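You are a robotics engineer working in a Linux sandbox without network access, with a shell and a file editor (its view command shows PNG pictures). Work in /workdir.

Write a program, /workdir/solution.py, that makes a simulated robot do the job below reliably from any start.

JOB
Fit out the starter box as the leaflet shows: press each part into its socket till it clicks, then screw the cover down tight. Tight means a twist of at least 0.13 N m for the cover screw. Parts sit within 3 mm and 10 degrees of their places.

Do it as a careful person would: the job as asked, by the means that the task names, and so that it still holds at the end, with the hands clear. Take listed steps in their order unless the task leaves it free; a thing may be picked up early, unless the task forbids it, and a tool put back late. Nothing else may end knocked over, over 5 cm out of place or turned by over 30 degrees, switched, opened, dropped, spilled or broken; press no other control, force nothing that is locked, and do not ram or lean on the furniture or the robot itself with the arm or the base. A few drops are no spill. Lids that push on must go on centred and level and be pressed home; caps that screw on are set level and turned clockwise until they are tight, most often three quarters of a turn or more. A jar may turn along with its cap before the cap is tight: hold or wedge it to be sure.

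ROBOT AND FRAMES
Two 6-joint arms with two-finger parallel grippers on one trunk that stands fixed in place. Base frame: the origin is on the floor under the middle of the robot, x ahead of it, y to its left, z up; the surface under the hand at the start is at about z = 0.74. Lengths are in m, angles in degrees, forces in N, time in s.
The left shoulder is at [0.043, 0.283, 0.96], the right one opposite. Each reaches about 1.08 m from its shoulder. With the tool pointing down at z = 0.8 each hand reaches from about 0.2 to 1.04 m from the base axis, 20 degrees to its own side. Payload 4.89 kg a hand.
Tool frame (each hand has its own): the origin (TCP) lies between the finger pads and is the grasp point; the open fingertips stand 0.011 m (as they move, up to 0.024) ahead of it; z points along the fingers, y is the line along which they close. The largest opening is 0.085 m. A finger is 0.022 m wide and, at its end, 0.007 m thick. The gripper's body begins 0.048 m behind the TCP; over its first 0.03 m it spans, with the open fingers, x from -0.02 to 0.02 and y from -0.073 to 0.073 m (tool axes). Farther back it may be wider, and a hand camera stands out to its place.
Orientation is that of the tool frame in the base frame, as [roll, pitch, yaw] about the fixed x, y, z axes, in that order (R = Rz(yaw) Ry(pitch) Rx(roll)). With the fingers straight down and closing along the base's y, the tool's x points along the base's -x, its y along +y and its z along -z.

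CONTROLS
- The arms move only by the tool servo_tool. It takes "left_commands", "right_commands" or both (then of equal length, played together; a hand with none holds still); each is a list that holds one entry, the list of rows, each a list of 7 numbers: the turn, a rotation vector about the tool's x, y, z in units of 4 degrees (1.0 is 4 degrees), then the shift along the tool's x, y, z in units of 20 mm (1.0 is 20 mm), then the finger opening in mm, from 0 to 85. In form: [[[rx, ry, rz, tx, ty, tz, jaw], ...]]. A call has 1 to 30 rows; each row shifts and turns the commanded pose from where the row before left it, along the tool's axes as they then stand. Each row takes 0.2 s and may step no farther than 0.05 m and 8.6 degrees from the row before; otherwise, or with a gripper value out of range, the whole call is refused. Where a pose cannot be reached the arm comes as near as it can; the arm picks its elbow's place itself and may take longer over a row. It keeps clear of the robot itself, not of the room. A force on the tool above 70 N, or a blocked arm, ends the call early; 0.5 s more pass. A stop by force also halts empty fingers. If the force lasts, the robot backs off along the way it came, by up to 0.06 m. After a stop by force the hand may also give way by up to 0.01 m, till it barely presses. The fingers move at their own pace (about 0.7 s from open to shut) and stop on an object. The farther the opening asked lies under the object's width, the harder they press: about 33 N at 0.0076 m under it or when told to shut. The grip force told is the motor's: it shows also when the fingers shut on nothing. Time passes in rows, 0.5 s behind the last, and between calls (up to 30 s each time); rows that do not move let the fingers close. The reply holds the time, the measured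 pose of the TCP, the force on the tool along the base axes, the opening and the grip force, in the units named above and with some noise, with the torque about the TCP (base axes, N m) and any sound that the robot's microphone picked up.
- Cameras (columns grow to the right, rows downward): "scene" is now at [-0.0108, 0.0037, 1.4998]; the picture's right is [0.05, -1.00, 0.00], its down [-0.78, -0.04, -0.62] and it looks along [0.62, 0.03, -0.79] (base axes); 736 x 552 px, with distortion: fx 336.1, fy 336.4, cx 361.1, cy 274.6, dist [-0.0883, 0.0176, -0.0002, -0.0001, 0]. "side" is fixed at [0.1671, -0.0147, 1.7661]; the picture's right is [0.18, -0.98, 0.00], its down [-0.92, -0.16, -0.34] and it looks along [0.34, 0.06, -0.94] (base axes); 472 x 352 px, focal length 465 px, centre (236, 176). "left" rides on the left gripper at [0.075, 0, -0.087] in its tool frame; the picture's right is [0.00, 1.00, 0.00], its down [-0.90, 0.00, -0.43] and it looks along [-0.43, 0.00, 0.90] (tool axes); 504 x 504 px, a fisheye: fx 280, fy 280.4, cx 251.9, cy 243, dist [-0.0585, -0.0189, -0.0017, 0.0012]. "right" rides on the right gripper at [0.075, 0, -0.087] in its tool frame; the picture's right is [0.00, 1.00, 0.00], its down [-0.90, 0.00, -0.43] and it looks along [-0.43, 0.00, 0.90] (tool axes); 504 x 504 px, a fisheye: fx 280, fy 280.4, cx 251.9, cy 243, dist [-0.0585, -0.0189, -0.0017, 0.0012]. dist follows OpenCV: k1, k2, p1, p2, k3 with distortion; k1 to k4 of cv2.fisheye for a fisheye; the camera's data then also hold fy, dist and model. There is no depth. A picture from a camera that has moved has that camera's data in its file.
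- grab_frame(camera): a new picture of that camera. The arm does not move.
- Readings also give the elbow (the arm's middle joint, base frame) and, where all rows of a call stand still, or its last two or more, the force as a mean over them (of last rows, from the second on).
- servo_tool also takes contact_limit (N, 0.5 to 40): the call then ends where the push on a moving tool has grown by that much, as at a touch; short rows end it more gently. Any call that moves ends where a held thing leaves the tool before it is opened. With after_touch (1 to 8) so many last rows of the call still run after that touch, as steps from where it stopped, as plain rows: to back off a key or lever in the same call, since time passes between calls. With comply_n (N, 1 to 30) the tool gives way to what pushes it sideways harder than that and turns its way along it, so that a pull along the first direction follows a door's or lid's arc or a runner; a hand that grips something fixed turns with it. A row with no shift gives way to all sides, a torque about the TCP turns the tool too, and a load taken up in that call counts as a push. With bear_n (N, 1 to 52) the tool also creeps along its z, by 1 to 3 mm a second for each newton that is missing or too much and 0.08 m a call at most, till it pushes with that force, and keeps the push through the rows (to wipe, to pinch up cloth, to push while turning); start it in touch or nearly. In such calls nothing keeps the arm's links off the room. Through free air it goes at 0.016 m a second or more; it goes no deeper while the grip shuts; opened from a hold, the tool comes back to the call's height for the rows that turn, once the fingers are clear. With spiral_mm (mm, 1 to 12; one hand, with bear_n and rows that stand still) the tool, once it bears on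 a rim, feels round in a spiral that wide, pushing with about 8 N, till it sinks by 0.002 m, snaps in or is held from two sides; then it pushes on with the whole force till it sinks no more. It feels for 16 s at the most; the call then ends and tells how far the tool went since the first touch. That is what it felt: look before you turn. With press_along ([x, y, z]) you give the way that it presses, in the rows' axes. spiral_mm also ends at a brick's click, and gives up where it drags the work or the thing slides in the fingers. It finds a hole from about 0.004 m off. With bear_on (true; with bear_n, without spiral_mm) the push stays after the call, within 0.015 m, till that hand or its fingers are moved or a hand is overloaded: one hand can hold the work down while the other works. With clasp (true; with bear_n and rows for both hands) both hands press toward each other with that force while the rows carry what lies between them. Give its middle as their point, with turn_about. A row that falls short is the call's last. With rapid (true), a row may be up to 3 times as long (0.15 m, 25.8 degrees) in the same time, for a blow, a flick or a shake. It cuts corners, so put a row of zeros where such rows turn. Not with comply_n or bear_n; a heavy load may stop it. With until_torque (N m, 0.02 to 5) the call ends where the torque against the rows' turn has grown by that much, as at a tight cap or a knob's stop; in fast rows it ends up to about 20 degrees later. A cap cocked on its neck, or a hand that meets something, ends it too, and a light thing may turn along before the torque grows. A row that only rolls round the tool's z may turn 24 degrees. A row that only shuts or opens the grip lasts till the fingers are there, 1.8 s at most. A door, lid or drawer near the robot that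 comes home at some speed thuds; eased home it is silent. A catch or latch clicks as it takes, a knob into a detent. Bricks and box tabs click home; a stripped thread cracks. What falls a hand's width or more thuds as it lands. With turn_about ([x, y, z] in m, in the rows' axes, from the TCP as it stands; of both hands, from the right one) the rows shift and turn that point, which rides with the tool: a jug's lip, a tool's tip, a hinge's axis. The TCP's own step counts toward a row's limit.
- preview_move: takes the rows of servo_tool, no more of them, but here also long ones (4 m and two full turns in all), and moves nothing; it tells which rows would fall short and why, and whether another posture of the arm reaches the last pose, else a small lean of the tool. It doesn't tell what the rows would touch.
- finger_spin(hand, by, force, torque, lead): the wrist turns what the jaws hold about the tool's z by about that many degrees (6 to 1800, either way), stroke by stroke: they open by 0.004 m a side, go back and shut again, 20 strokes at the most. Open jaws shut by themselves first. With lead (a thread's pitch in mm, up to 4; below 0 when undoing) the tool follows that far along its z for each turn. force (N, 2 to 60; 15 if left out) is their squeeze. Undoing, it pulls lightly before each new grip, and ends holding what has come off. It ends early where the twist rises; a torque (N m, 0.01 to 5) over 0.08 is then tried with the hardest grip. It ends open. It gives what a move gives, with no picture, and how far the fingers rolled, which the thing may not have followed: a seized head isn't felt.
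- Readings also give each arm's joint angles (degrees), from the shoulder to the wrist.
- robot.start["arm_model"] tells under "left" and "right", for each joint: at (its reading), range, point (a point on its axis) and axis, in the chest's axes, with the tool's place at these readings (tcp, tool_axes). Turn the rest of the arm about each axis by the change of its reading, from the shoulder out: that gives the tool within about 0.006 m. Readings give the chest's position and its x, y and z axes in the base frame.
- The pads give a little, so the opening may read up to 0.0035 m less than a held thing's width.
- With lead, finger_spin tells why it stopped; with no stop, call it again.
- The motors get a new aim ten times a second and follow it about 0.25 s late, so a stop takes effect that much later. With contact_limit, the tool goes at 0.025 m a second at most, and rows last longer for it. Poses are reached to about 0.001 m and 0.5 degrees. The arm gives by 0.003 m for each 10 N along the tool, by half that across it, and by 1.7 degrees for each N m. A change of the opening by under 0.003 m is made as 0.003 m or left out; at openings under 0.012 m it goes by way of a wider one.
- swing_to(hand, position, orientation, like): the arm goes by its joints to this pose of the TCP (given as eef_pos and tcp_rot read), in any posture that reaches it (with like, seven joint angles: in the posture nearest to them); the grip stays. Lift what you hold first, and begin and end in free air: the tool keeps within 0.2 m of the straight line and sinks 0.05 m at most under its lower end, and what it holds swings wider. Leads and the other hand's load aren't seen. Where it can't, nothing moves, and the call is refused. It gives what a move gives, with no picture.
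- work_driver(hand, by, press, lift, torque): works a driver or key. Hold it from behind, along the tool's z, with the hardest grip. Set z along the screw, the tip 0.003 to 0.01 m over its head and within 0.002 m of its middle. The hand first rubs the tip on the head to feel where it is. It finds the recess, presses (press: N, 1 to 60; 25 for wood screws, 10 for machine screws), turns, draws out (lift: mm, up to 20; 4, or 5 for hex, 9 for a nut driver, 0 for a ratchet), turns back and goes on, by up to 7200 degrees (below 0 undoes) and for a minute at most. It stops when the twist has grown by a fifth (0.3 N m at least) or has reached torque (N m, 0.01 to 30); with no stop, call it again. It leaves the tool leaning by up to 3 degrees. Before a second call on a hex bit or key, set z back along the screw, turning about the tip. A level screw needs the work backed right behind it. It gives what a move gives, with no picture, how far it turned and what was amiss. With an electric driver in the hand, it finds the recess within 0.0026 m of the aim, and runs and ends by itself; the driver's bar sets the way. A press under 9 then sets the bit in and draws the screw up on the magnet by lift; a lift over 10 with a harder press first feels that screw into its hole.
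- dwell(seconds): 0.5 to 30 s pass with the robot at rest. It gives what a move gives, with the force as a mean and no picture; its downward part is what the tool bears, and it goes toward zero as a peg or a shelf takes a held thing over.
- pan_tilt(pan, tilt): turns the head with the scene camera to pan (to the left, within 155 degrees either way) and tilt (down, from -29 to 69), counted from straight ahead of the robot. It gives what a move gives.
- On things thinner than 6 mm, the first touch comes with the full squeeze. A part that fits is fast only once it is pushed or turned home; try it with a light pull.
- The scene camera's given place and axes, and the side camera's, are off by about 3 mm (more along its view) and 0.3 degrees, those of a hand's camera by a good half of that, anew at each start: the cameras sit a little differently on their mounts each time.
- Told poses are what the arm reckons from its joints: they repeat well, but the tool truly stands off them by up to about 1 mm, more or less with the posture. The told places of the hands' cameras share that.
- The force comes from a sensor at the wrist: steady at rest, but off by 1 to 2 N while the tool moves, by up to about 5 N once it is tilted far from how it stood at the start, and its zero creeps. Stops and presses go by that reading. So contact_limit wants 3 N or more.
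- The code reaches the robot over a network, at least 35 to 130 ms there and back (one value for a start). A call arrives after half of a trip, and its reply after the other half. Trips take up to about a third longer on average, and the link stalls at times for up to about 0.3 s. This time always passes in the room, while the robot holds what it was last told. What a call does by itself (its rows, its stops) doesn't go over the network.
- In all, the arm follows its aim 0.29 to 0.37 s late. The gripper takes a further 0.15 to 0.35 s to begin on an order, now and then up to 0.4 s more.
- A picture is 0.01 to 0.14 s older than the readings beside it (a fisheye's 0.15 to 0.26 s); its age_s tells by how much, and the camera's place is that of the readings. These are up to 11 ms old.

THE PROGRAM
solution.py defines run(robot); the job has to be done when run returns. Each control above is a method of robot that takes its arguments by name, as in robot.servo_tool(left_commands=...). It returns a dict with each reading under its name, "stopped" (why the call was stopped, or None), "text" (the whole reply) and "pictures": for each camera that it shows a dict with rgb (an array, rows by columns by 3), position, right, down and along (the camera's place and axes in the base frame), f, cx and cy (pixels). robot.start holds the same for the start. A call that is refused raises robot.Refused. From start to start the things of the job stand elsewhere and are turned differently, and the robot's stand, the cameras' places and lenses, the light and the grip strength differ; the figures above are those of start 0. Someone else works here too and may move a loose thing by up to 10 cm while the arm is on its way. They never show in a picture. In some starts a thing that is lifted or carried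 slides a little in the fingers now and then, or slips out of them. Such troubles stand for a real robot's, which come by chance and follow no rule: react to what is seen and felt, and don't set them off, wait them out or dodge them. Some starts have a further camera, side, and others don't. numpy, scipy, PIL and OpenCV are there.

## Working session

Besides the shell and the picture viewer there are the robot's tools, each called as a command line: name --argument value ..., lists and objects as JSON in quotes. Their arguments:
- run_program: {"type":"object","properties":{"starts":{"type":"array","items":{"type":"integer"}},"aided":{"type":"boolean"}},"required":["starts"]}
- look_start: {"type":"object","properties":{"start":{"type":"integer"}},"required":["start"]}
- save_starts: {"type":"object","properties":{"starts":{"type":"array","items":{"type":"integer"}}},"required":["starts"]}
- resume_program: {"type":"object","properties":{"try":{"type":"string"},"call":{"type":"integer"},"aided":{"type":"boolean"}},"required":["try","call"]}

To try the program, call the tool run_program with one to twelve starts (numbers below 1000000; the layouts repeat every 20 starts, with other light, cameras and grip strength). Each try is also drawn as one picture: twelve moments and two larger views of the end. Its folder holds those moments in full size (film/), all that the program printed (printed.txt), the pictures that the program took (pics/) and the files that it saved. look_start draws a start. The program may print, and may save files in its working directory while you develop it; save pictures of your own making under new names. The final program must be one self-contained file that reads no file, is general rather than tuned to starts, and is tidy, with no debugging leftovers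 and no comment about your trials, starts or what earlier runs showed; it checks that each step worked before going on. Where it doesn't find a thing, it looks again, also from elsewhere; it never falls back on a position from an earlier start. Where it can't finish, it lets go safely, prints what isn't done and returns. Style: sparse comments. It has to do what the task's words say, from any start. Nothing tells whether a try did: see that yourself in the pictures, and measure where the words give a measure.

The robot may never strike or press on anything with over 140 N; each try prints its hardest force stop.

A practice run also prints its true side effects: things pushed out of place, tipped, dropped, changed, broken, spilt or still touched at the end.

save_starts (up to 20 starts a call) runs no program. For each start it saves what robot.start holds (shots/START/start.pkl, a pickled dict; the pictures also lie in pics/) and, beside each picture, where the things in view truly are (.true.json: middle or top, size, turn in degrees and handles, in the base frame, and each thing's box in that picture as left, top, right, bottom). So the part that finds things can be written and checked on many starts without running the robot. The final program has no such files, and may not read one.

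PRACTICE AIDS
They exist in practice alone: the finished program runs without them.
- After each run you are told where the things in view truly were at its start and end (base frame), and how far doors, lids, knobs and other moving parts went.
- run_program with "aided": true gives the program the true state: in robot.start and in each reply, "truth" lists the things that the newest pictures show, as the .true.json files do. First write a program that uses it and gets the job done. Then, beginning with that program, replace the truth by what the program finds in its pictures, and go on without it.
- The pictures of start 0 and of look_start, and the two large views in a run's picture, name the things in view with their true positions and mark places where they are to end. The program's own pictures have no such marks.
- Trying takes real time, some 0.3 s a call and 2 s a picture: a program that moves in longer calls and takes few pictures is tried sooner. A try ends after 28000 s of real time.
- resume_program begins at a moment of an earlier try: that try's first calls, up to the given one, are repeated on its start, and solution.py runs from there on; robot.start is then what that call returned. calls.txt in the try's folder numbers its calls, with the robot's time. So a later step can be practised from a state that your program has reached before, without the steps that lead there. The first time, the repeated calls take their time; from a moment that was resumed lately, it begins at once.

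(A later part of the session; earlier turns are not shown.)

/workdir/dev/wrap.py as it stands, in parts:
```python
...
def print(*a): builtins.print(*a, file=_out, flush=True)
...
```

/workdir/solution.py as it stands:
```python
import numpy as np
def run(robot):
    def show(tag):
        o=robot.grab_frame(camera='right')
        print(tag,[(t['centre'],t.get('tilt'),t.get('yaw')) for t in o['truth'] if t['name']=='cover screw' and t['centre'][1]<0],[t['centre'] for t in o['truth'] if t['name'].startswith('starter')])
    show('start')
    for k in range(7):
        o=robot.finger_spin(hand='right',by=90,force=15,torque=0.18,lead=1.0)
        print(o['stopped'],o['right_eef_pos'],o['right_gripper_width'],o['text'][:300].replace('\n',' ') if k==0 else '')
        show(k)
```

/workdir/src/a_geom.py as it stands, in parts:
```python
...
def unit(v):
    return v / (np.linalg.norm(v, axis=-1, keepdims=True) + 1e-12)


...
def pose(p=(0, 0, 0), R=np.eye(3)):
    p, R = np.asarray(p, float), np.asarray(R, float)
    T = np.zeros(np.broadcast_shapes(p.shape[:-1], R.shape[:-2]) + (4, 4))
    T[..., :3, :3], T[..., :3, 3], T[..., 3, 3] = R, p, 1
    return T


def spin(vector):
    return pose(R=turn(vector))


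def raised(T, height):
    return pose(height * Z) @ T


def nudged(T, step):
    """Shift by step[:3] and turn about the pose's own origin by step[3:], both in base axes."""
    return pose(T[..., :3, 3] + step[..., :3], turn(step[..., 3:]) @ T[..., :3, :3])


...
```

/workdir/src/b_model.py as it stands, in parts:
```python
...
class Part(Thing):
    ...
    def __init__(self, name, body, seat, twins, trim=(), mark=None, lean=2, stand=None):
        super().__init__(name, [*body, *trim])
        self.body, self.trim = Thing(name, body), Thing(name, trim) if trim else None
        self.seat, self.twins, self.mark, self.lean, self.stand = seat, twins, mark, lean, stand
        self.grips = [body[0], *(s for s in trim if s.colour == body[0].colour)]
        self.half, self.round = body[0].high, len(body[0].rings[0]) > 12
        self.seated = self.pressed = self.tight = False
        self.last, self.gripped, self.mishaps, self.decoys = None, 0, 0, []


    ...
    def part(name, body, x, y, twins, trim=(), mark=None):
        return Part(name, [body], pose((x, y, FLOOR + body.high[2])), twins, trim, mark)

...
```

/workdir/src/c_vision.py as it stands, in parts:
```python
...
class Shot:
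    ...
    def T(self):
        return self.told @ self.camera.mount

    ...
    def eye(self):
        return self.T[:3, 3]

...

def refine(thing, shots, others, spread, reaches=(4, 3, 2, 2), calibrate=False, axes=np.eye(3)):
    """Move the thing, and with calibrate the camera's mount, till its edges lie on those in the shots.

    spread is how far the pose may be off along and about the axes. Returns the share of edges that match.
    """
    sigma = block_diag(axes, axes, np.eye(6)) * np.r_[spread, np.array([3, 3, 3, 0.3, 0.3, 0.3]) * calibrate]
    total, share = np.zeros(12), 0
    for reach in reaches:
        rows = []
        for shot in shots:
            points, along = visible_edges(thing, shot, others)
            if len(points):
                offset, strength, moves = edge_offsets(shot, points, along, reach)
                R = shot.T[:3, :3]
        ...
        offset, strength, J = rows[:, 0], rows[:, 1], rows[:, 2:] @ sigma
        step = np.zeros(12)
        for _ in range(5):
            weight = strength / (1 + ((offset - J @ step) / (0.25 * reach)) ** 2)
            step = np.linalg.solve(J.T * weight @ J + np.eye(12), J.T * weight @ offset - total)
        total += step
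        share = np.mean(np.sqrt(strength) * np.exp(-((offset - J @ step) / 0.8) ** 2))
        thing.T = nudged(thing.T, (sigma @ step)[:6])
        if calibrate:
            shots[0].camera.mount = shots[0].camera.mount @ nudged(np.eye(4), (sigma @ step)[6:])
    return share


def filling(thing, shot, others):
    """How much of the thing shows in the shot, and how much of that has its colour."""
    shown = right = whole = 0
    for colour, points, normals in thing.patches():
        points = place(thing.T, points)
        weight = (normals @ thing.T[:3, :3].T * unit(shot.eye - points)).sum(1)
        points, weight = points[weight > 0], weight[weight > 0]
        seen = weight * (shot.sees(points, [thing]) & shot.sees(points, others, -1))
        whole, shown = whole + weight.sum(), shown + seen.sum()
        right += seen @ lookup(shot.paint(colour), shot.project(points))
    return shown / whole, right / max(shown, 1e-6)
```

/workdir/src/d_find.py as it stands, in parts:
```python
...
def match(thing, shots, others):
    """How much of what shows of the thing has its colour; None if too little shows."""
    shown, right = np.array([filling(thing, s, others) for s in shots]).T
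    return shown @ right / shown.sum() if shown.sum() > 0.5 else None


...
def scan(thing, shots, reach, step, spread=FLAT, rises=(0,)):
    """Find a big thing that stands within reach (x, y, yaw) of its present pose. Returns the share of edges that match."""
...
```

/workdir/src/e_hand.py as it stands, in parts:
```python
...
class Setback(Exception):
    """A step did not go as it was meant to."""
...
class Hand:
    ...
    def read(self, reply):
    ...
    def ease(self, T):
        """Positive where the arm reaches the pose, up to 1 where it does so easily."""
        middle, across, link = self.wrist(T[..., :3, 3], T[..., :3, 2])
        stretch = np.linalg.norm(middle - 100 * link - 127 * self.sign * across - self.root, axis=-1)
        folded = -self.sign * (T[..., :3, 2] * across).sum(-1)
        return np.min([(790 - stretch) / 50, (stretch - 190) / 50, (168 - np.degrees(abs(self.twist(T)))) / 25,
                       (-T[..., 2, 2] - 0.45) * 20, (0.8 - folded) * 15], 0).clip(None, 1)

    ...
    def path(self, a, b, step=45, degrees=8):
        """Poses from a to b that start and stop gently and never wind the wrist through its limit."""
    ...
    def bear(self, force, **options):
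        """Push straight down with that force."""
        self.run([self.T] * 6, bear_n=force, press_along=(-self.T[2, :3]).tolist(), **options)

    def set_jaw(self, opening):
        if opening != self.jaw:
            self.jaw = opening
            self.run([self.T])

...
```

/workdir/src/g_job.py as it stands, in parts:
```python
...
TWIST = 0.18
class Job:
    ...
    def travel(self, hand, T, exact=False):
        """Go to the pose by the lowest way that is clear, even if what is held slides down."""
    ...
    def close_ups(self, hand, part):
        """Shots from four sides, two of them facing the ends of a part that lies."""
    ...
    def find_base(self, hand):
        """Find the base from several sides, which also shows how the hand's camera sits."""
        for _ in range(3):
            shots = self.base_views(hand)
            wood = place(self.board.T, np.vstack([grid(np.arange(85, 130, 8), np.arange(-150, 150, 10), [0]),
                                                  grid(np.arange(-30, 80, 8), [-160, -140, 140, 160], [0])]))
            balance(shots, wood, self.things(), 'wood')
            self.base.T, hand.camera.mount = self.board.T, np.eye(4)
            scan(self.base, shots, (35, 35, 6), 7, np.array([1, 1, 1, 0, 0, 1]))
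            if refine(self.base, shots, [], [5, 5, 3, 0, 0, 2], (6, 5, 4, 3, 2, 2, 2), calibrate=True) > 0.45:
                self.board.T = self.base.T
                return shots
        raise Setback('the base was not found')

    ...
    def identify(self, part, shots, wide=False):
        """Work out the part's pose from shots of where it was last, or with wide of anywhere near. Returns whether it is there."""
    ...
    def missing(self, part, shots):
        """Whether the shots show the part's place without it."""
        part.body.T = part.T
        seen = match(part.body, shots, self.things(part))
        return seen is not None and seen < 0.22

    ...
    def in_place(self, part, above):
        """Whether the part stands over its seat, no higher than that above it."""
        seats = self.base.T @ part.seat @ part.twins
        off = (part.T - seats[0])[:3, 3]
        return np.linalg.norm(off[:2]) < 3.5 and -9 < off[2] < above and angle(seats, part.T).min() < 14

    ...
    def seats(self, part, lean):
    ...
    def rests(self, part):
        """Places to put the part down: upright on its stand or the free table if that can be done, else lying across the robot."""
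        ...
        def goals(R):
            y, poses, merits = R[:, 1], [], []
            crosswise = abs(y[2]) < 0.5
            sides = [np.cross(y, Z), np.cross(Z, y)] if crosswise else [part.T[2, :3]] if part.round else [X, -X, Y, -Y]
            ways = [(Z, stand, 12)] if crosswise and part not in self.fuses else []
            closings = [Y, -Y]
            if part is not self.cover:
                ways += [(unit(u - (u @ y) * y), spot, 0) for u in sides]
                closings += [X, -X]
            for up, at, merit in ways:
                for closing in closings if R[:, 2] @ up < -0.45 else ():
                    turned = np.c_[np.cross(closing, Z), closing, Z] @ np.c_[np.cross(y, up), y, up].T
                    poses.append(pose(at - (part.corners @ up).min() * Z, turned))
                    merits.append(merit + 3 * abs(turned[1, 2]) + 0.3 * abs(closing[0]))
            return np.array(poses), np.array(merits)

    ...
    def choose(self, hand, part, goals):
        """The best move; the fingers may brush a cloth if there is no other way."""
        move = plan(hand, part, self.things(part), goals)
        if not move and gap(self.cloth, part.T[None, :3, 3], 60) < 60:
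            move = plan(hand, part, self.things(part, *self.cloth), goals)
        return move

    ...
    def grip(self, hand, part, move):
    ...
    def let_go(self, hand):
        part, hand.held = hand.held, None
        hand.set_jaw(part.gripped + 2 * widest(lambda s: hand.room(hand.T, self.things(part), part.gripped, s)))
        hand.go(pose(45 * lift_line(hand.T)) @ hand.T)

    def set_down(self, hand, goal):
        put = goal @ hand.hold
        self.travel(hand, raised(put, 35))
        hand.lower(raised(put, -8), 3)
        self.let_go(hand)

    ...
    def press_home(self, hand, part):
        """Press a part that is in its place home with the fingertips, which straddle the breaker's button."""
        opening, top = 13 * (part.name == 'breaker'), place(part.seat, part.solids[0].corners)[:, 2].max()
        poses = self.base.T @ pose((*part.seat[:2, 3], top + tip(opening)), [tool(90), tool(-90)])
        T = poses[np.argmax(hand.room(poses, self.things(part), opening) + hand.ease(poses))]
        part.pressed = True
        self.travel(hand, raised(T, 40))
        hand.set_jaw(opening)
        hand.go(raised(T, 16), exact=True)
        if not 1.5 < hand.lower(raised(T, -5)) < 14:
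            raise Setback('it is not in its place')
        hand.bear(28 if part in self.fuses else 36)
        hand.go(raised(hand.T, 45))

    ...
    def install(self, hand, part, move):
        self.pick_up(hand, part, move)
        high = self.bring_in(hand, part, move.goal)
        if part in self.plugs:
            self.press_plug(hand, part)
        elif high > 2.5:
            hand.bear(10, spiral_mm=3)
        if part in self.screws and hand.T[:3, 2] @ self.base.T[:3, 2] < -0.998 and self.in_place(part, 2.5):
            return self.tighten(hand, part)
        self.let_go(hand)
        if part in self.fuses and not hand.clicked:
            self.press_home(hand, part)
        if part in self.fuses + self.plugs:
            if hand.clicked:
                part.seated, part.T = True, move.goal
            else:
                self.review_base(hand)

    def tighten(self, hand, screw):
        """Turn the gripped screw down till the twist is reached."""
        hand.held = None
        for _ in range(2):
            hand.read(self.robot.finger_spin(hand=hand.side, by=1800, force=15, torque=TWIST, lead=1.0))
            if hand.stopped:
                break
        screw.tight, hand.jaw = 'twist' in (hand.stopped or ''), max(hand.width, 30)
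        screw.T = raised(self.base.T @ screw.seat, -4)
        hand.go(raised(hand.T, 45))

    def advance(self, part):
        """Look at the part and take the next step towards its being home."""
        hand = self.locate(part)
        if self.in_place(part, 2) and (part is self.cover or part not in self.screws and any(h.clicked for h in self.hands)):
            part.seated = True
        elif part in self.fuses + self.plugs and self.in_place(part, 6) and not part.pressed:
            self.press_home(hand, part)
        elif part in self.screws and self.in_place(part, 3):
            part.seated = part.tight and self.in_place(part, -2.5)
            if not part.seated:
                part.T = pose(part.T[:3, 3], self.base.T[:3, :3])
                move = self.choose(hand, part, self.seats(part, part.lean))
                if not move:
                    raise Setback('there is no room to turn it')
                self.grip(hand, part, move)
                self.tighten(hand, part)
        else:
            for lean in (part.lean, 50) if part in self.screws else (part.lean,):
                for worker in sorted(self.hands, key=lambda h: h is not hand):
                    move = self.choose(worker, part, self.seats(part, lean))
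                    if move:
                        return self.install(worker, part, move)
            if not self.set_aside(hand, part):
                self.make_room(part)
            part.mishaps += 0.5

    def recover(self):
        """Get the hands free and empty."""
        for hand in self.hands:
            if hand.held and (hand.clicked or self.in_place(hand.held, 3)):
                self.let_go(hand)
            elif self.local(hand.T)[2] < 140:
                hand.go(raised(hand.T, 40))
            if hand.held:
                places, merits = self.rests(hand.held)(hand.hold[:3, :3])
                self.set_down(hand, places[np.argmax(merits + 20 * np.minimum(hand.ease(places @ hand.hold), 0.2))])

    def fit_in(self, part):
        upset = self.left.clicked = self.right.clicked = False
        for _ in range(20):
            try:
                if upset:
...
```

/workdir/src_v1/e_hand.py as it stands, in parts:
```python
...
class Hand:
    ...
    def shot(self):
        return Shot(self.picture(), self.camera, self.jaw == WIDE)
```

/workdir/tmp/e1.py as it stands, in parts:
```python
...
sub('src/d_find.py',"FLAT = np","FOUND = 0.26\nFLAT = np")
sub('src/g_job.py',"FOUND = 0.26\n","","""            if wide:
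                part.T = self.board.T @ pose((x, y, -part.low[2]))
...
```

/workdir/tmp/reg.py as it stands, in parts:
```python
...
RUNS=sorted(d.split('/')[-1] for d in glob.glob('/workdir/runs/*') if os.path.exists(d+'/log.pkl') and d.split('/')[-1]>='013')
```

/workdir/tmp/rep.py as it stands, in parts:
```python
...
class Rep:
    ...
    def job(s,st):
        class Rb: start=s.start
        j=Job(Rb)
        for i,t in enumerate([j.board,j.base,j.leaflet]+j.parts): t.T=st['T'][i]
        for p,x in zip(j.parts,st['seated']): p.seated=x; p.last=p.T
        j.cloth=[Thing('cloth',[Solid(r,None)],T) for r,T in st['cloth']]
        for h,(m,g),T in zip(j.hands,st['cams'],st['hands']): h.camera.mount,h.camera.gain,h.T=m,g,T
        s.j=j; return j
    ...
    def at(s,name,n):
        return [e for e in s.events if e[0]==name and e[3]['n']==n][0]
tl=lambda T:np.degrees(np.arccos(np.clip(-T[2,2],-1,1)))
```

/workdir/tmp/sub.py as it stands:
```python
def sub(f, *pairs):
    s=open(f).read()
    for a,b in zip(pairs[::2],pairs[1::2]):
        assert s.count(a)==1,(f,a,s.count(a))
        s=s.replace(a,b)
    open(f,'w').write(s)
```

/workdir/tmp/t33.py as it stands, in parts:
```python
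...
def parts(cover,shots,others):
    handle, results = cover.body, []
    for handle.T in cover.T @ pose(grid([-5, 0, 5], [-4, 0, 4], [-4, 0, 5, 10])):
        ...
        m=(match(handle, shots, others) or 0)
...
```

```bash
cd /workdir && ls runs/017_start17 runs/017_start17/*/ | head -60; for f in runs/01[456]*/log.txt; do grep -A6 -E "choose w21.*hold\[ 0. +-?0. +-9" $f | grep -E "TOUCH|bring_in|sank|SANK|nothing" | sed -E 's/\| stopped.*TOUCH.*//; s/\| stopped.*sank.*/SANK/; s/t[0-9]+ //; s/#[0-9]+ bring_in//; s/\([0-9]s\)/\n/' | tr -s ' ' | tr '\n' ' ' | sed 's/ \([lr] \[\)/\n\1/g' | grep -v '^ *$' | sed "s/^/$(echo $f | cut -c6-16) /"; echo; done | grep -v '^$'
```

```text
runs/017_start17:
calls.txt
film
film.png
pics
printed.txt
solution.py

runs/017_start17/film/:
00_0s.png
01_50s.png
02_126s.png
03_227s.png
04_320s.png
05_452s.png
06_705s.png
07_973s.png
08_1264s.png
09_1487s.png
10_1755s.png
11_1980s.png

runs/017_start17/pics/:
807_right.json
807_right.png
809_right.json
809_right.png
811_right.json
811_right.png
813_right.json
813_right.png
815_right.json
815_right.png
817_right.json
817_right.png
819_right.json
819_right.png
821_right.json
821_right.png
015_start11 l [ 1. 98.2 104.4] F[ 0.4 -0.9 -0.7] w21.6   high -0.2   
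015_start11 r [ 0.8 -98.2 104.8] F[ 0.3 2.1 -0.9] w21.6   high -0.4   
015_start12 l [ 0.1 99. 103.6] F[ 0.3 -0.5 -0.2] w21.5   high -0.7   
015_start12 r [ 0.5 -97. 105.9] F[ 0.1 -0.5 -0.2] w22.1   high 1.7   
015_start16 l [ -0.2 98.1 103.7] F[ 0. -0.6 0.3] w21.6   high -2.0   
015_start16 r [ 0.2 -97.9 108.7] F[-0.5 0.4 -0.5] w21.6   high 4.6   
016_start10 l [ -1.2 97.3 104.1] F[0.3 0.7 0.3] w21.6   high -0.7   
016_start10 r [ -0.8 -98.8 105.2] F[ 0.9 -1. 1.4] w21.6   high -0.7   
016_start13 r [ 0.3 -98.6 103.6] F[ 0.7 -0.2 1.7] w21.6   high -1.0   
016_start14 l [ 1.6 100.5 107.4] F[1.3 1.4 0.6] w22.1   high 1.1   
016_start15 l [ 1.2 97.2 104.2] F[0.1 0.7 1.7] w21.5   high -1.3   
016_start15 r [ -0.2 -98.3 105.2] F[0.5 0.2 0.7] w21.5   high 0.6   
016_start17 l [ -0.5 99. 103. ] F[-0.7 0.1 1.1] w21.5   high -1.1   
016_start17 r [ -0.8 -96.5 105.2] F[ 0.9 -2.5 -0.9] w21.5   high 0.1   
016_start17 r [ -2.9 -95.7 104.2] F[ 1.4 -0.9 -0.4] w0.0 | the grip shut on nothing |  sed: -e expression #1, char 17: unknown option to 's'
sed: -e expression #1, char 17: unknown option to 's'
sed: -e expression #1, char 17: unknown option to 's'
sed: -e expression #1, char 17: unknown option to 's'
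sed: -e expression #1, char 17: unknown option to 's'
sed: -e expression #1, char 17: unknown option to 's'
```

View /workdir/runs/017_start17/film.png

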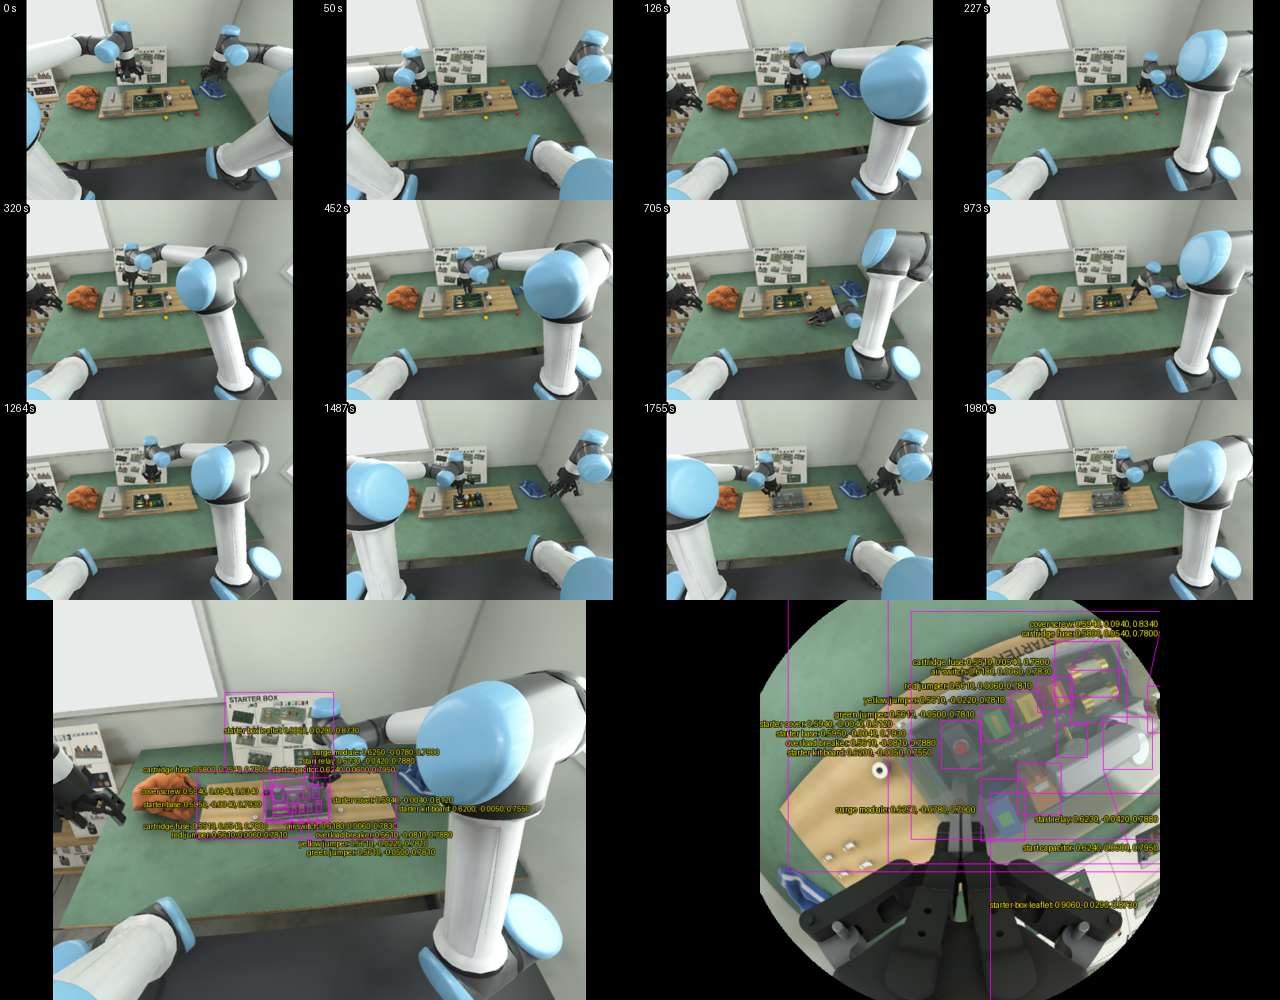

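```bash
cd /workdir && cat > tmp/exp_head.py <<'E'
import numpy as np
def run(robot):
    def show(tag,o=None):
        g=robot.grab_frame(camera='right')
        print(tag,[(t['centre'],t.get('tilt'),t.get('yaw')) for t in g['truth'] if t['name']=='cover screw' and t['centre'][1]<0], o and (o['right_eef_pos'],o['right_wrist_force'],o['right_gripper_width'],(o['stopped'] or '')[:150],o.get('heard')))
    still=lambda jaw,n=6:[[[0,0,0,0,0,0,jaw]]*n]
    show('start',robot.start)
E
cp tmp/exp_head.py solution.py; cat >> solution.py <<'E'
    show('spiral',robot.servo_tool(right_commands=still(0),bear_n=10,spiral_mm=3))
    show('comply',robot.servo_tool(right_commands=still(0),bear_n=3,comply_n=1))
    for k in range(4):
        o=robot.finger_spin(hand='right',by=90 if k<2 else 900,force=15,torque=0.18,lead=1.0)
        show(k,o)
    print(o['text'][-400:])
E
```

```text
(no output)
```

resume_program --try "016_start17" --call 748 --aided true

```text
start 17: the program ran to its end; ended at 2108 s after 13 calls; force stops 0; side effects: none; picture: runs/018_start17/film.png
truly, at the start (base frame, m): starter cover middle [0.62, 0.24, 0.798], turned 0.0 degrees; start capacitor middle [0.713, -0.024, 0.774], turned -113.0 degrees; air switch middle [0.606, -0.165, 0.771], turned -53.0 degrees; start relay middle [0.793, -0.31, 0.751], turned -150.0 degrees; surge module middle [0.668, -0.388, 0.749], turned 44.0 degrees; overload breaker middle [0.668, -0.148, 0.765], turned 170.0 degrees; red jumper middle [0.467, -0.341, 0.747], turned 121.0 degrees; yellow jumper middle [0.456, -0.116, 0.747], turned -169.0 degrees; green jumper middle [0.477, -0.225, 0.747], turned 32.0 degrees; cartridge fuse middle [0.62, -0.267, 0.768], turned 0.0 degrees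; cartridge fuse middle [0.62, -0.321, 0.768], turned 0.0 degrees; cover screw middle [0.548, 0.142, 0.772], turned -90.0 degrees; cover screw middle [0.548, -0.16, 0.772], turned -90.0 degrees; starter base middle [0.595, -0.005, 0.793], turned -90.0 degrees; starter kit board middle [0.62, -0.005, 0.755], turned -90.0 degrees; shop towel middle [0.696, -0.532, 0.756], its own corners [[0.722, -0.554, 0.741], [0.756, -0.465, 0.772], [0.716, -0.425, 0.741], [0.598, -0.639, 0.741]], 27% lying open
truly, at the end (base frame, m): starter cover middle [0.595, -0.004, 0.812], turned 90.0 degrees; start capacitor middle [0.625, 0.059, 0.795], turned -147.0 degrees; air switch middle [0.618, 0.006, 0.783], turned -89.0 degrees; start relay middle [0.623, -0.042, 0.788], turned -89.0 degrees; surge module middle [0.625, -0.078, 0.79], turned -90.0 degrees; overload breaker middle [0.562, -0.081, 0.788], turned -91.0 degrees; red jumper middle [0.561, 0.006, 0.781], turned 90.0 degrees; yellow jumper middle [0.561, -0.022, 0.781], turned -89.0 degrees; green jumper middle [0.561, -0.05, 0.781], turned -90.0 degrees; cartridge fuse middle [0.551, 0.054, 0.78], turned 90.0 degrees; cartridge fuse middle [0.58, 0.054, 0.78], turned 90.0 degrees; cover screw middle [0.595, 0.094, 0.834], turned 132.0 degrees; cover screw middle [0.595, -0.102, 0.835], turned -131.0 degrees; starter base middle [0.595, -0.004, 0.793], turned -90.0 degrees; starter kit board middle [0.62, -0.004, 0.755], turned -90.0 degrees; starter box leaflet middle [0.906, 0.029, 0.873], turned -93.0 degrees
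start [([0.595, -0.102, 0.841], 0, 50.0)] ([0.5951, -0.1019, 0.8628], [0.9, -2.5, -0.9], 0.0215, "stopped in row 11 (right hand): the force on the tool changed by as much as was asked; the commanded pose now lies on the row's line, as far along as ", None)
spiral [([0.595, -0.102, 0.839], 0, 51.0)] ([0.5953, -0.1015, 0.862], [1.8, -1.9, 0.0], 0.0215, 'stopped in row 6 (right hand): it sank and bears again, or is held from two sides; the commanded pose is now the measured one', None)
comply [([0.595, -0.102, 0.839], 0, 51.0)] ([0.5953, -0.1015, 0.862], [0.7, -2.0, 3.8], 0.0215, '', None)
0 [([0.595, -0.102, 0.839], 0, -40.0)] ([0.5957, -0.1024, 0.8601], [1.1, -1.3, -0.3], 0.0318, '', None)
1 [([0.595, -0.102, 0.839], 0, -130.0)] ([0.5946, -0.1031, 0.86], [1.4, -1.0, -1.0], 0.0318, '', None)
2 [([0.595, -0.102, 0.837], 0, 50.0)] ([0.595, -0.1027, 0.8587], [1.4, -1.1, -0.7], 0.0318, '', None)
3 [([0.595, -0.102, 0.835], 0, -131.0)] ([0.5959, -0.1024, 0.8567], [1.7, -0.9, -0.6], 0.0318, '', None)
9, -0.6]
right_mean force: [1.8, -0.85, -0.72]
right_ft_torque: [0.09, 0.23, 0.01]
right_gripper_width: 0.0318
right_finger_force: 0.1
right_joint angles: [18.3, 27.9, 0.0, 99.0, 126.0, 90.2, 137.9]
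right_elbow: [0.246, -0.351, 1.3361]
chest position: [0.0003, 0.0001, 0.96]
chest axes: [[1.0, 0.0, 0.0], [0.0, 1.0, 0.0], [0.0, 0.0, 1.0]]
head pan, tilt: [-6.0, 50.0]
fingers rolled: 900.0
strokes: 6
```

```bash
cd /workdir && cp tmp/exp_head.py solution.py; cat >> solution.py <<'E'
    show('spiral',robot.servo_tool(right_commands=still(0),bear_n=10,spiral_mm=3))
    for k in range(5):
        o=robot.finger_spin(hand='right',by=1800,force=15,torque=0.18,lead=0.8)
        show(k,o); print(o['text'][o['text'].find('fingers rolled'):].replace('\n',' '), o['right_ft_torque'])
        if o['stopped']: break
    robot.servo_tool(right_commands=still(0,8))
    for k in range(8):
        o=robot.servo_tool(right_commands=[[[0,0,0.15,0,0,0,0]]*2+[[0,0,0,0,0,0,0]]*3])
        print('cw',o['right_ft_torque'],o['right_tcp_rot'])
    show('cw',o)
    for k in range(14):
        o=robot.servo_tool(right_commands=[[[0,0,-0.25,0,0,0,0]]*2+[[0,0,0,0,0,0,0]]*3])
        print('ccw',o['right_ft_torque'],o['right_tcp_rot'])
    show('ccw',o)
E
```

```text
(no output)
```

resume_program --try "016_start17" --call 748 --aided true

```text
start 17: the program ran to its end; ended at 2167 s after 34 calls; force stops 0; side effects: starter screw1 is still touched; picture: runs/019_start17/film.png
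truly, at the start (base frame, m): starter cover middle [0.62, 0.24, 0.798], turned 0.0 degrees; start capacitor middle [0.713, -0.024, 0.774], turned -113.0 degrees; air switch middle [0.606, -0.165, 0.771], turned -53.0 degrees; start relay middle [0.793, -0.31, 0.751], turned -150.0 degrees; surge module middle [0.668, -0.388, 0.749], turned 44.0 degrees; overload breaker middle [0.668, -0.148, 0.765], turned 170.0 degrees; red jumper middle [0.467, -0.341, 0.747], turned 121.0 degrees; yellow jumper middle [0.456, -0.116, 0.747], turned -169.0 degrees; green jumper middle [0.477, -0.225, 0.747], turned 32.0 degrees; cartridge fuse middle [0.62, -0.267, 0.768], turned 0.0 degrees; cartridge fuse middle [0.62, -0.321, 0.768], turned 0.0 degrees; cover screw middle [0.548, 0.142, 0.772], turned -90.0 degrees; cover screw middle [0.548, -0.16, 0.772], turned -90.0 degrees; starter base middle [0.595, -0.005, 0.793], turned -90.0 degrees; starter kit board middle [0.62, -0.005, 0.755], turned -90.0 degrees; shop towel middle [0.696, -0.532, 0.756], its own corners [[0.722, -0.554, 0.741], [0.756, -0.465, 0.772], [0.716, -0.425, 0.741], [0.598, -0.639, 0.741]], 27% lying open
truly, at the end (base frame, m): starter cover middle [0.595, -0.004, 0.812], turned 90.0 degrees; start capacitor middle [0.624, 0.059, 0.795], turned -147.0 degrees; air switch middle [0.618, 0.006, 0.783], turned -89.0 degrees; start relay middle [0.623, -0.042, 0.788], turned -89.0 degrees; surge module middle [0.625, -0.078, 0.79], turned -90.0 degrees; overload breaker middle [0.562, -0.081, 0.788], turned -91.0 degrees; red jumper middle [0.561, 0.006, 0.781], turned 90.0 degrees; yellow jumper middle [0.561, -0.022, 0.781], turned -89.0 degrees; green jumper middle [0.561, -0.05, 0.781], turned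 -90.0 degrees; cartridge fuse middle [0.551, 0.054, 0.78], turned 90.0 degrees; cartridge fuse middle [0.58, 0.054, 0.78], turned 90.0 degrees; cover screw middle [0.595, 0.094, 0.834], turned 132.0 degrees; cover screw middle [0.595, -0.102, 0.834], turned 22.0 degrees; starter base middle [0.595, -0.004, 0.793], turned -90.0 degrees; starter kit board middle [0.62, -0.004, 0.755], turned -90.0 degrees; starter box leaflet middle [0.906, 0.029, 0.873], turned -93.0 degrees
start [([0.595, -0.102, 0.841], 0, 50.0)] ([0.5951, -0.1019, 0.8628], [0.9, -2.5, -0.9], 0.0215, "stopped in row 11 (right hand): the force on the tool changed by as much as was asked; the commanded pose now lies on the row's line, as far along as ", None)
spiral [([0.595, -0.102, 0.839], 0, 51.0)] ([0.5953, -0.1015, 0.862], [1.8, -1.9, 0.0], 0.0215, 'stopped in row 6 (right hand): it sank and bears again, or is held from two sides; the commanded pose is now the measured one', None)
0 [([0.595, -0.102, 0.837], 0, 40.0)] ([0.5942, -0.1035, 0.8598], [1.5, -0.5, -0.1], 0.0318, '', None)
fingers rolled: 1090.0 strokes: 7 [0.05, 0.2, 0.01]
1 [([0.595, -0.102, 0.835], 0, -141.0)] ([0.5941, -0.1036, 0.8582], [1.5, -1.2, -0.5], 0.0326, '', None)
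fingers rolled: 900.0 strokes: 6 [0.16, 0.17, 0.03]
2 [([0.595, -0.102, 0.834], 0, 4.0)] ([0.5951, -0.1031, 0.8576], [1.4, -2.0, -0.2], 0.0326, 'the twist at the wrist rose to the torque asked for', None)
fingers rolled: 203.0 strokes: 4 stopped: the twist at the wrist rose to the torque asked for [0.25, 0.16, 0.0]
cw [0.2, 0.34, 0.09] [-179.7, 0.0, -165.7]
cw [0.27, 0.28, 0.06] [-179.7, 0.0, -166.9]
cw [0.06, 0.2, 0.1] [-179.7, 0.0, -168.0]
cw [0.07, 0.2, 0.14] [-179.7, -0.1, -169.2]
cw [-0.03, 0.15, 0.12] [-179.7, -0.1, -170.8]
cw [0.17, 0.16, 0.12] [-179.7, 0.1, -171.9]
cw [0.29, 0.33, 0.09] [-179.7, 0.1, -172.8]
cw [0.02, 0.17, 0.11] [-179.7, 0.1, -174.1]
cw [([0.595, -0.102, 0.834], 0, -4.0)] ([0.5949, -0.1032, 0.8574], [1.0, -2.1, 1.2], 0.0215, '', None)
ccw [0.32, 0.23, -0.04] [-179.7, 0.1, -172.6]
ccw [0.2, 0.35, 0.01] [-179.7, 0.1, -170.4]
ccw [0.33, 0.2, -0.03] [-179.8, 0.2, -168.6]
ccw [-0.16, 0.25, -0.02] [-179.8, 0.2, -166.4]
ccw [0.21, 0.33, -0.04] [-179.8, 0.3, -164.4]
ccw [0.27, 0.34, -0.01] [-179.7, 0.2, -162.2]
ccw [-0.05, 0.15, 0.03] [-179.8, 0.2, -160.5]
ccw [0.16, 0.12, 0.03] [-179.8, 0.2, -158.4]
ccw [0.37, 0.3, -0.03] [-179.8, 0.1, -156.6]
ccw [0.02, 0.28, 0.05] [-179.8, 0.2, -154.2]
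ccw [0.23, 0.17, 0.03] [-179.7, 0.2, -152.4]
ccw [0.09, 0.31, 0.0] [-179.7, 0.1, -150.3]
ccw [0.21, 0.22, 0.0] [-179.7, -0.1, -148.5]
ccw [0.26, 0.36, 0.0] [-179.7, -0.1, -146.3]
ccw [([0.595, -0.102, 0.834], 0, 22.0)] ([0.5951, -0.1031, 0.8572], [1.2, -1.6, 0.3], 0.0215, '', None)
```

```bash
cd /workdir && tail -42 runs/019_start17/calls.txt | head -14; cp tmp/exp_head.py solution.py; cat >> solution.py <<'E'
    def tz(n=6): 
        v=[robot.dwell(seconds=0.5)['right_ft_torque'][2] for _ in range(n)]; return '%.3f sd %.3f'%(np.mean(v),np.std(v))
    def yaw():
        g=robot.grab_frame(camera='right'); return [(t['centre'][2],t.get('yaw')) for t in g['truth'] if t['name']=='cover screw' and t['centre'][1]<0]
    robot.servo_tool(right_commands=still(0),bear_n=10,spiral_mm=3)
    for k in range(5):
        o=robot.finger_spin(hand='right',by=1800,force=15,torque=0.18,lead=0.8)
        if o['stopped']: break
    print('open',tz(),yaw())
    robot.servo_tool(right_commands=still(0,8)); print('shut',tz())
    for k in range(26):
        o=robot.servo_tool(right_commands=[[[0,0,0.25,0,0,0,0]]*(2 if k<8 else 5)])
        print('%.1f'%o['right_tcp_rot'][2],o['right_ft_torque'][2],tz(4),yaw() if k%2 else '',o.get('heard') or '')
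E
```

```text
741 1948.2 s servo_tool
742 1948.3 s grab_frame
743 1950.6 s servo_tool
744 1951.9 s servo_tool
745 1953.2 s servo_tool
746 1954.5 s servo_tool
747 1955.8 s servo_tool
748 1958.4 s servo_tool
749 1958.5 s grab_frame
750 1967.1 s servo_tool
751 1967.2 s grab_frame
752 2032.2 s finger_spin
753 2032.3 s grab_frame
754 2093.4 s finger_spin
```

resume_program --try "016_start17" --call 748 --aided true

```text
start 17: the program ran to its end; ended at 2289 s after 162 calls; force stops 0; side effects: starter screw1 is still touched; picture: runs/020_start17/film.png
truly, at the start (base frame, m): starter cover middle [0.62, 0.24, 0.798], turned 0.0 degrees; start capacitor middle [0.713, -0.024, 0.774], turned -113.0 degrees; air switch middle [0.606, -0.165, 0.771], turned -53.0 degrees; start relay middle [0.793, -0.31, 0.751], turned -150.0 degrees; surge module middle [0.668, -0.388, 0.749], turned 44.0 degrees; overload breaker middle [0.668, -0.148, 0.765], turned 170.0 degrees; red jumper middle [0.467, -0.341, 0.747], turned 121.0 degrees; yellow jumper middle [0.456, -0.116, 0.747], turned -169.0 degrees; green jumper middle [0.477, -0.225, 0.747], turned 32.0 degrees; cartridge fuse middle [0.62, -0.267, 0.768], turned 0.0 degrees; cartridge fuse middle [0.62, -0.321, 0.768], turned 0.0 degrees; cover screw middle [0.548, 0.142, 0.772], turned -90.0 degrees; cover screw middle [0.548, -0.16, 0.772], turned -90.0 degrees; starter base middle [0.595, -0.005, 0.793], turned -90.0 degrees; starter kit board middle [0.62, -0.005, 0.755], turned -90.0 degrees; shop towel middle [0.696, -0.532, 0.756], its own corners [[0.722, -0.554, 0.741], [0.756, -0.465, 0.772], [0.716, -0.425, 0.741], [0.598, -0.639, 0.741]], 27% lying open
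truly, at the end (base frame, m): starter cover middle [0.595, -0.004, 0.812], turned 90.0 degrees; start capacitor middle [0.625, 0.059, 0.795], turned -147.0 degrees; air switch middle [0.618, 0.005, 0.783], turned -89.0 degrees; start relay middle [0.623, -0.042, 0.788], turned -89.0 degrees; surge module middle [0.625, -0.079, 0.79], turned -90.0 degrees; overload breaker middle [0.562, -0.081, 0.788], turned -91.0 degrees; red jumper middle [0.561, 0.005, 0.781], turned 90.0 degrees; yellow jumper middle [0.561, -0.023, 0.781], turned -90.0 degrees; green jumper middle [0.561, -0.051, 0.781], turned -90.0 degrees; cartridge fuse middle [0.551, 0.053, 0.78], turned 90.0 degrees; cartridge fuse middle [0.58, 0.053, 0.78], turned 90.0 degrees; cover screw middle [0.595, 0.093, 0.834], turned 132.0 degrees; cover screw middle [0.595, -0.103, 0.834], turned -31.0 degrees; starter base middle [0.595, -0.005, 0.793], turned -90.0 degrees; starter kit board middle [0.62, -0.004, 0.755], turned -90.0 degrees; starter box leaflet middle [0.906, 0.029, 0.873], turned -93.0 degrees
start [([0.595, -0.102, 0.841], 0, 50.0)] ([0.5951, -0.1019, 0.8628], [0.9, -2.5, -0.9], 0.0215, "stopped in row 11 (right hand): the force on the tool changed by as much as was asked; the commanded pose now lies on the row's line, as far along as ", None)
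open 0.017 sd 0.005 [(0.834, 4.0)]
shut 0.068 sd 0.009
-166.3 0.19 0.080 sd 0.019  
-168.5 0.15 0.025 sd 0.052 [(0.834, 1.0)] 
-170.5 0.24 0.097 sd 0.026  
-172.3 0.16 0.077 sd 0.020 [(0.834, -2.0)] 
-174.7 0.07 0.107 sd 0.041  
-176.6 0.21 0.077 sd 0.039 [(0.834, -6.0)] 
-178.3 0.19 0.062 sd 0.018  
179.6 0.14 0.090 sd 0.019 [(0.834, -9.0)] 
174.6 0.26 0.095 sd 0.025  
169.7 0.32 0.118 sd 0.025 [(0.834, -17.0)] 
164.7 0.25 0.107 sd 0.026  
159.6 0.19 0.085 sd 0.030 [(0.834, -20.0)] 
154.7 0.2 0.040 sd 0.041  
149.3 0.12 0.033 sd 0.008 [(0.834, -21.0)] 
144.8 0.26 0.130 sd 0.037  
139.8 0.28 0.117 sd 0.027 [(0.834, -23.0)] 
134.7 0.23 0.098 sd 0.029  
129.6 0.23 0.060 sd 0.035 [(0.834, -25.0)] 
124.6 0.16 0.033 sd 0.026  
119.6 0.25 0.108 sd 0.038 [(0.834, -26.0)] 
114.7 0.28 0.140 sd 0.021  
109.5 0.26 0.117 sd 0.019 [(0.834, -28.0)] 
104.5 0.24 0.100 sd 0.016  
99.7 0.2 0.062 sd 0.041 [(0.834, -29.0)] 
94.7 0.19 0.062 sd 0.040  
89.9 0.28 0.158 sd 0.051 [(0.834, -31.0)]
```

```bash
cd /workdir && python - <<'E'
import sys; sys.path.insert(0,'tmp')
from sub import sub
sub('src/g_job.py',
'''            self.base.T, hand.camera.mount = self.board.T, np.eye(4)
            scan(self.base, shots, (35, 35, 6), 7, np.array([1, 1, 1, 0, 0, 1]))
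            if refine(self.base, shots, [], [5, 5, 3, 0, 0, 2], (6, 5, 4, 3, 2, 2, 2), calibrate=True) > 0.45:
''','''            self.base.T, hand.camera.mount = self.board.T, np.eye(4)
            scan(self.base, shots, (35, 35, 6), 7, np.array([1, 1, 1, 0, 0, 1]))
            if calibrate(self.base, shots) > 0.45:
''',
'''            ways = [(Z, stand, 12)] if crosswise and part not in self.fuses else []
            closings = [Y, -Y]
            if part is not self.cover:
                ways += [(unit(u - (u @ y) * y), spot, 0) for u in sides]
''','''            ways = [(Z, stand, 12)] if crosswise and part not in self.fuses else []
            closings = [Y, -Y]
            if part is not self.cover:
                ways = ways + [(-Z, spot, -12)] * len(ways) + [(unit(u - (u @ y) * y), spot, 0) for u in sides]
''',
'''        return np.linalg.norm(off[:2]) < 3.5 and''','''        return np.linalg.norm(off[:2]) < (6 if part in self.screws else 3.5) and''',
'elif high > 2.5:','elif high > 2.5 or part in self.screws:',
'''        """Turn the gripped screw down till the twist is reached."""
        hand.held = None
        for _ in range(2):
            hand.read(self.robot.finger_spin(hand=hand.side, by=1800, force=15, torque=TWIST, lead=1.0))
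            if hand.stopped:
                break
        screw.tight, hand.jaw = 'twist' in (hand.stopped or ''), max(hand.width, 30)
        screw.T = raised(self.base.T @ screw.seat, -4)
        hand.go(raised(hand.T, 45))
''','''        """Turn the gripped screw down till the twist is reached, give it a last firm turn, and see that it has sunk."""
        hand.held, hand.jaw = None, screw.gripped + 11
        screw.T = home = raised(self.base.T @ screw.seat, -5)
        for _ in range(4):
            hand.read(self.robot.finger_spin(hand=hand.side, by=1800, force=15, torque=TWIST, lead=0.8))
            if hand.stopped:
                break
        tight = 'twist' in (hand.stopped or '')
        if tight:
            stroke = hand.T @ spin(np.arange(-20, 1, 4)[:, None] * Z)
            hand.run(stroke[::-1])
            hand.set_jaw(0)
            hand.run(stroke, until_torque=0.3)
            hand.set_jaw(screw.gripped + 11)
        hand.go(raised(hand.T, 45))
        if tight:
            shots = self.close_ups(hand, screw)
            there = not self.missing(screw, shots)
            if self.in_place(screw, -2.5) if self.identify(screw, shots) else there:
                screw.seated, screw.T = True, home
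''',
'''        if self.in_place(part, 2) and (part is self.cover or part not in self.screws and any(h.clicked for h in self.hands)):
            part.seated = True
''','''        pressed = part.pressed or any(h.clicked for h in self.hands)
        if self.in_place(part, 2) and (part is self.cover or pressed and part not in self.screws):
            part.seated = True
''',
'''            part.seated = part.tight and self.in_place(part, -2.5)
            if not part.seated:
                part.T = pose(part.T[:3, 3], self.base.T[:3, :3])
                move = self.choose(hand, part, self.seats(part, part.lean))
                if not move:
                    raise Setback('there is no room to turn it')
                self.grip(hand, part, move)
                self.tighten(hand, part)
''','''            part.T = pose(part.T[:3, 3], self.base.T[:3, :3])
            move = self.choose(hand, part, self.seats(part, part.lean))
            if not move:
                raise Setback('there is no room to turn it')
            self.grip(hand, part, move)
            self.tighten(hand, part)
''',
'''                self.set_down(hand, places[np.argmax(merits + 20 * np.minimum(hand.ease(places @ hand.hold), 0.2))])
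''','''                try:
                    self.set_down(hand, places[np.argmax(merits + 20 * np.minimum(hand.ease(places @ hand.hold), 0.2))])
                finally:
                    if hand.held:
                        self.let_go(hand)
''',
'''        part.pressed = True
        self.travel(hand, raised(T, 40))
''','''        part.pressed = False
        self.travel(hand, raised(T, 40))
''')
sub('src/b_model.py','self.seated = self.pressed = self.tight = False','self.seated = self.pressed = False')
sub('src/c_vision.py','calibrate=False, axes','mount=False, axes','and with calibrate the camera','and with mount the camera',
'0.3, 0.3, 0.3]) * calibrate]','0.3, 0.3, 0.3]) * mount]','        if calibrate:','        if mount:',
'''def filling(''','''def calibrate(thing, shots):
    """Fit a level thing and the camera's mount together, from many starts. Returns the share of edges that match."""
    camera, start, results = shots[0].camera, thing.T, []
    for _ in range(40):
        camera.mount = nudged(np.eye(4), RNG.normal(size=6) * [2, 2, 2.5, 0.2, 0.2, 0.2])
        thing.T = nudged(start, RNG.normal(size=6) * [1.2, 1.2, 1.2, 0, 0, 0.2])
        share = refine(thing, shots, [], [5, 5, 3, 0, 0, 2], (6, 5, 4, 3, 2, 2, 2), mount=True)
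        results.append((share, thing.T, camera.mount))
        share, start, mount = max(results, key=lambda r: r[0])
    thing.T, camera.mount = start, mount
    return share


def filling(''')
E
grep -n "pressed" src/*.py
```

```text
src/b_model.py:76:        self.seated = self.pressed = False
src/g_job.py:310:        part.pressed = self.left.clicked = self.right.clicked = False
src/g_job.py:378:        part.pressed = False
src/g_job.py:442:        pressed = part.pressed or any(h.clicked for h in self.hands)
src/g_job.py:443:        if self.in_place(part, 2) and (part is self.cover or pressed and part not in self.screws):
src/g_job.py:445:        elif part in self.fuses + self.plugs and self.in_place(part, 6) and not part.pressed:
```

```bash
cd /workdir && python - <<'E'
import sys; sys.path.insert(0,'tmp')
from sub import sub
sub('src/b_model.py','self.seated = self.pressed = False','self.seated, self.pressed = False, None')
sub('src/g_job.py','        part.pressed = self.left.clicked = self.right.clicked = False','        part.pressed, self.left.clicked, self.right.clicked = None, False, False',
'and not part.pressed:','and part.pressed is None:',
'''        hand.bear(28 if part in self.fuses else 36)
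''','''        hand.bear(30 if part in self.fuses else 36)
        part.pressed = True
''')
E
cat > tmp/t41.py <<'E'
exec(open('/workdir/tmp/reg.py').read())
for run in [x for x in RUNS if x>='015'][int(sys.argv[1])::2]:
    r=Rep(run)
    for e in r.events:
        if e[0]!='find_base': continue
        n=e[3]['n']; j=r.job(e[3]); shots=[r.shot(i) for i in range(n-4,n)]; cam=shots[0].camera; T0=j.base.T
        f=lambda M:np.r_[M[:3,3],Rotation.from_matrix(M[:3,:3]).as_rotvec(degrees=True)].round(2)
        j.base.T=e[2]['T'][0]; cam.mount=np.eye(4); t0=time.time()
        scan(j.base, shots, (35, 35, 6), 7, np.array([1, 1, 1, 0, 0, 1])); s=calibrate(j.base,shots)
        print(run,r.pics[n-1]['side'][0],'%.2f'%s,f(cam.mount),(j.base.T-T0)[:3,3].round(1),'%.0fs'%(time.time()-t0),flush=True)
if sys.argv[1]=='0':
    r=Rep('016_start17'); j=r.job(r.at('identify',175)[3]); p=j.parts[12]
    for h in j.hands:
        m=j.choose(h,p,j.rests(p)); print(h.side,m and (m.merit,tl(p.T@m.hold),m.goal[2,:3]))
E
export OMP_NUM_THREADS=1; (timeout 570 python tmp/t41.py 0 > tmp/o1 2>&1 & timeout 570 python tmp/t41.py 1 > tmp/o2 2>&1; wait); cat tmp/o1 tmp/o2 | sort
```

```text
015_start11 l 0.67 [-0.32  0.96 -0.96 -0.06  0.    0.17] [ 0. -0.  0.] 21s
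015_start11 r 0.70 [-0.25 -1.19  2.61  0.07 -0.12  0.08] [-0. -0. -0.] 22s
015_start12 l 0.67 [ 1.25  0.29 -0.29 -0.06 -0.05 -0.18] [ 0. -0.  0.] 22s
015_start12 r 0.67 [-0.85  1.61 -0.6  -0.13  0.16  0.01] [-0. -0.  0.] 23s
015_start13 l 0.69 [-1.6  -0.64 -1.91 -0.11  0.01 -0.12] [-1.6 -1.6 -0.3] 23s
015_start13 r 0.62 [-0.27 -0.31 -0.69  0.01  0.25 -0.03] [-0. -0. -0.] 23s
015_start15 l 0.62 [ 0.18  1.3  -0.12 -0.14 -0.09  0.05] [-0. -0.  0.] 23s
015_start15 r 0.67 [ 0.22  1.38  0.2  -0.01  0.09  0.1 ] [-0.  0. -0.] 24s
015_start16 l 0.68 [-0.26 -1.13 -0.08 -0.03  0.08 -0.24] [0. 0. 0.] 24s
015_start16 r 0.68 [ 0.1  -0.93 -0.72 -0.05  0.09 -0.05] [-0. -0.  0.] 25s
016_start10 l 0.64 [-0.39 -0.79  3.69 -0.05 -0.05 -0.02] [0. 0. 0.] 26s
016_start10 r 0.69 [-0.56  0.81 -2.66 -0.3   0.14  0.13] [-0. -0.  0.] 25s
016_start13 l 0.69 [-1.73 -0.56 -1.88 -0.09  0.07 -0.16] [-1.6 -1.6 -0.3] 24s
016_start13 r 0.63 [-0.04 -0.23 -0.89 -0.01  0.19 -0.1 ] [-0. -0.  0.] 23s
016_start14 l 0.68 [-2.38 -0.02 -4.07  0.12  0.16  0.1 ] [-1.6 -1.6 -0.2] 25s
016_start14 r 0.68 [ 0.29 -0.31 -1.3  -0.04  0.34 -0.22] [-0. -0.  0.] 24s
016_start15 l 0.62 [ 0.11  1.37 -0.28 -0.15 -0.05  0.02] [0. 0. 0.] 24s
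016_start15 r 0.67 [ 0.27  1.49  0.14 -0.02  0.07  0.11] [-0. -0.  0.] 30s
016_start17 l 0.70 [-0.98 -0.72  3.77  0.1   0.02  0.09] [ 0.  0. -0.] 24s
016_start17 r 0.60 [ 0.18  0.01 -2.17  0.04 -0.06 -0.22] [-0. -0.  0.] 31s
left (np.float64(-5.291874384847154), np.float64(22.50000000003737), array([ 0.,  0., -1.]))
right (np.float64(-5.345460139063305), np.float64(22.50000000003737), array([ 0.,  0., -1.]))
```

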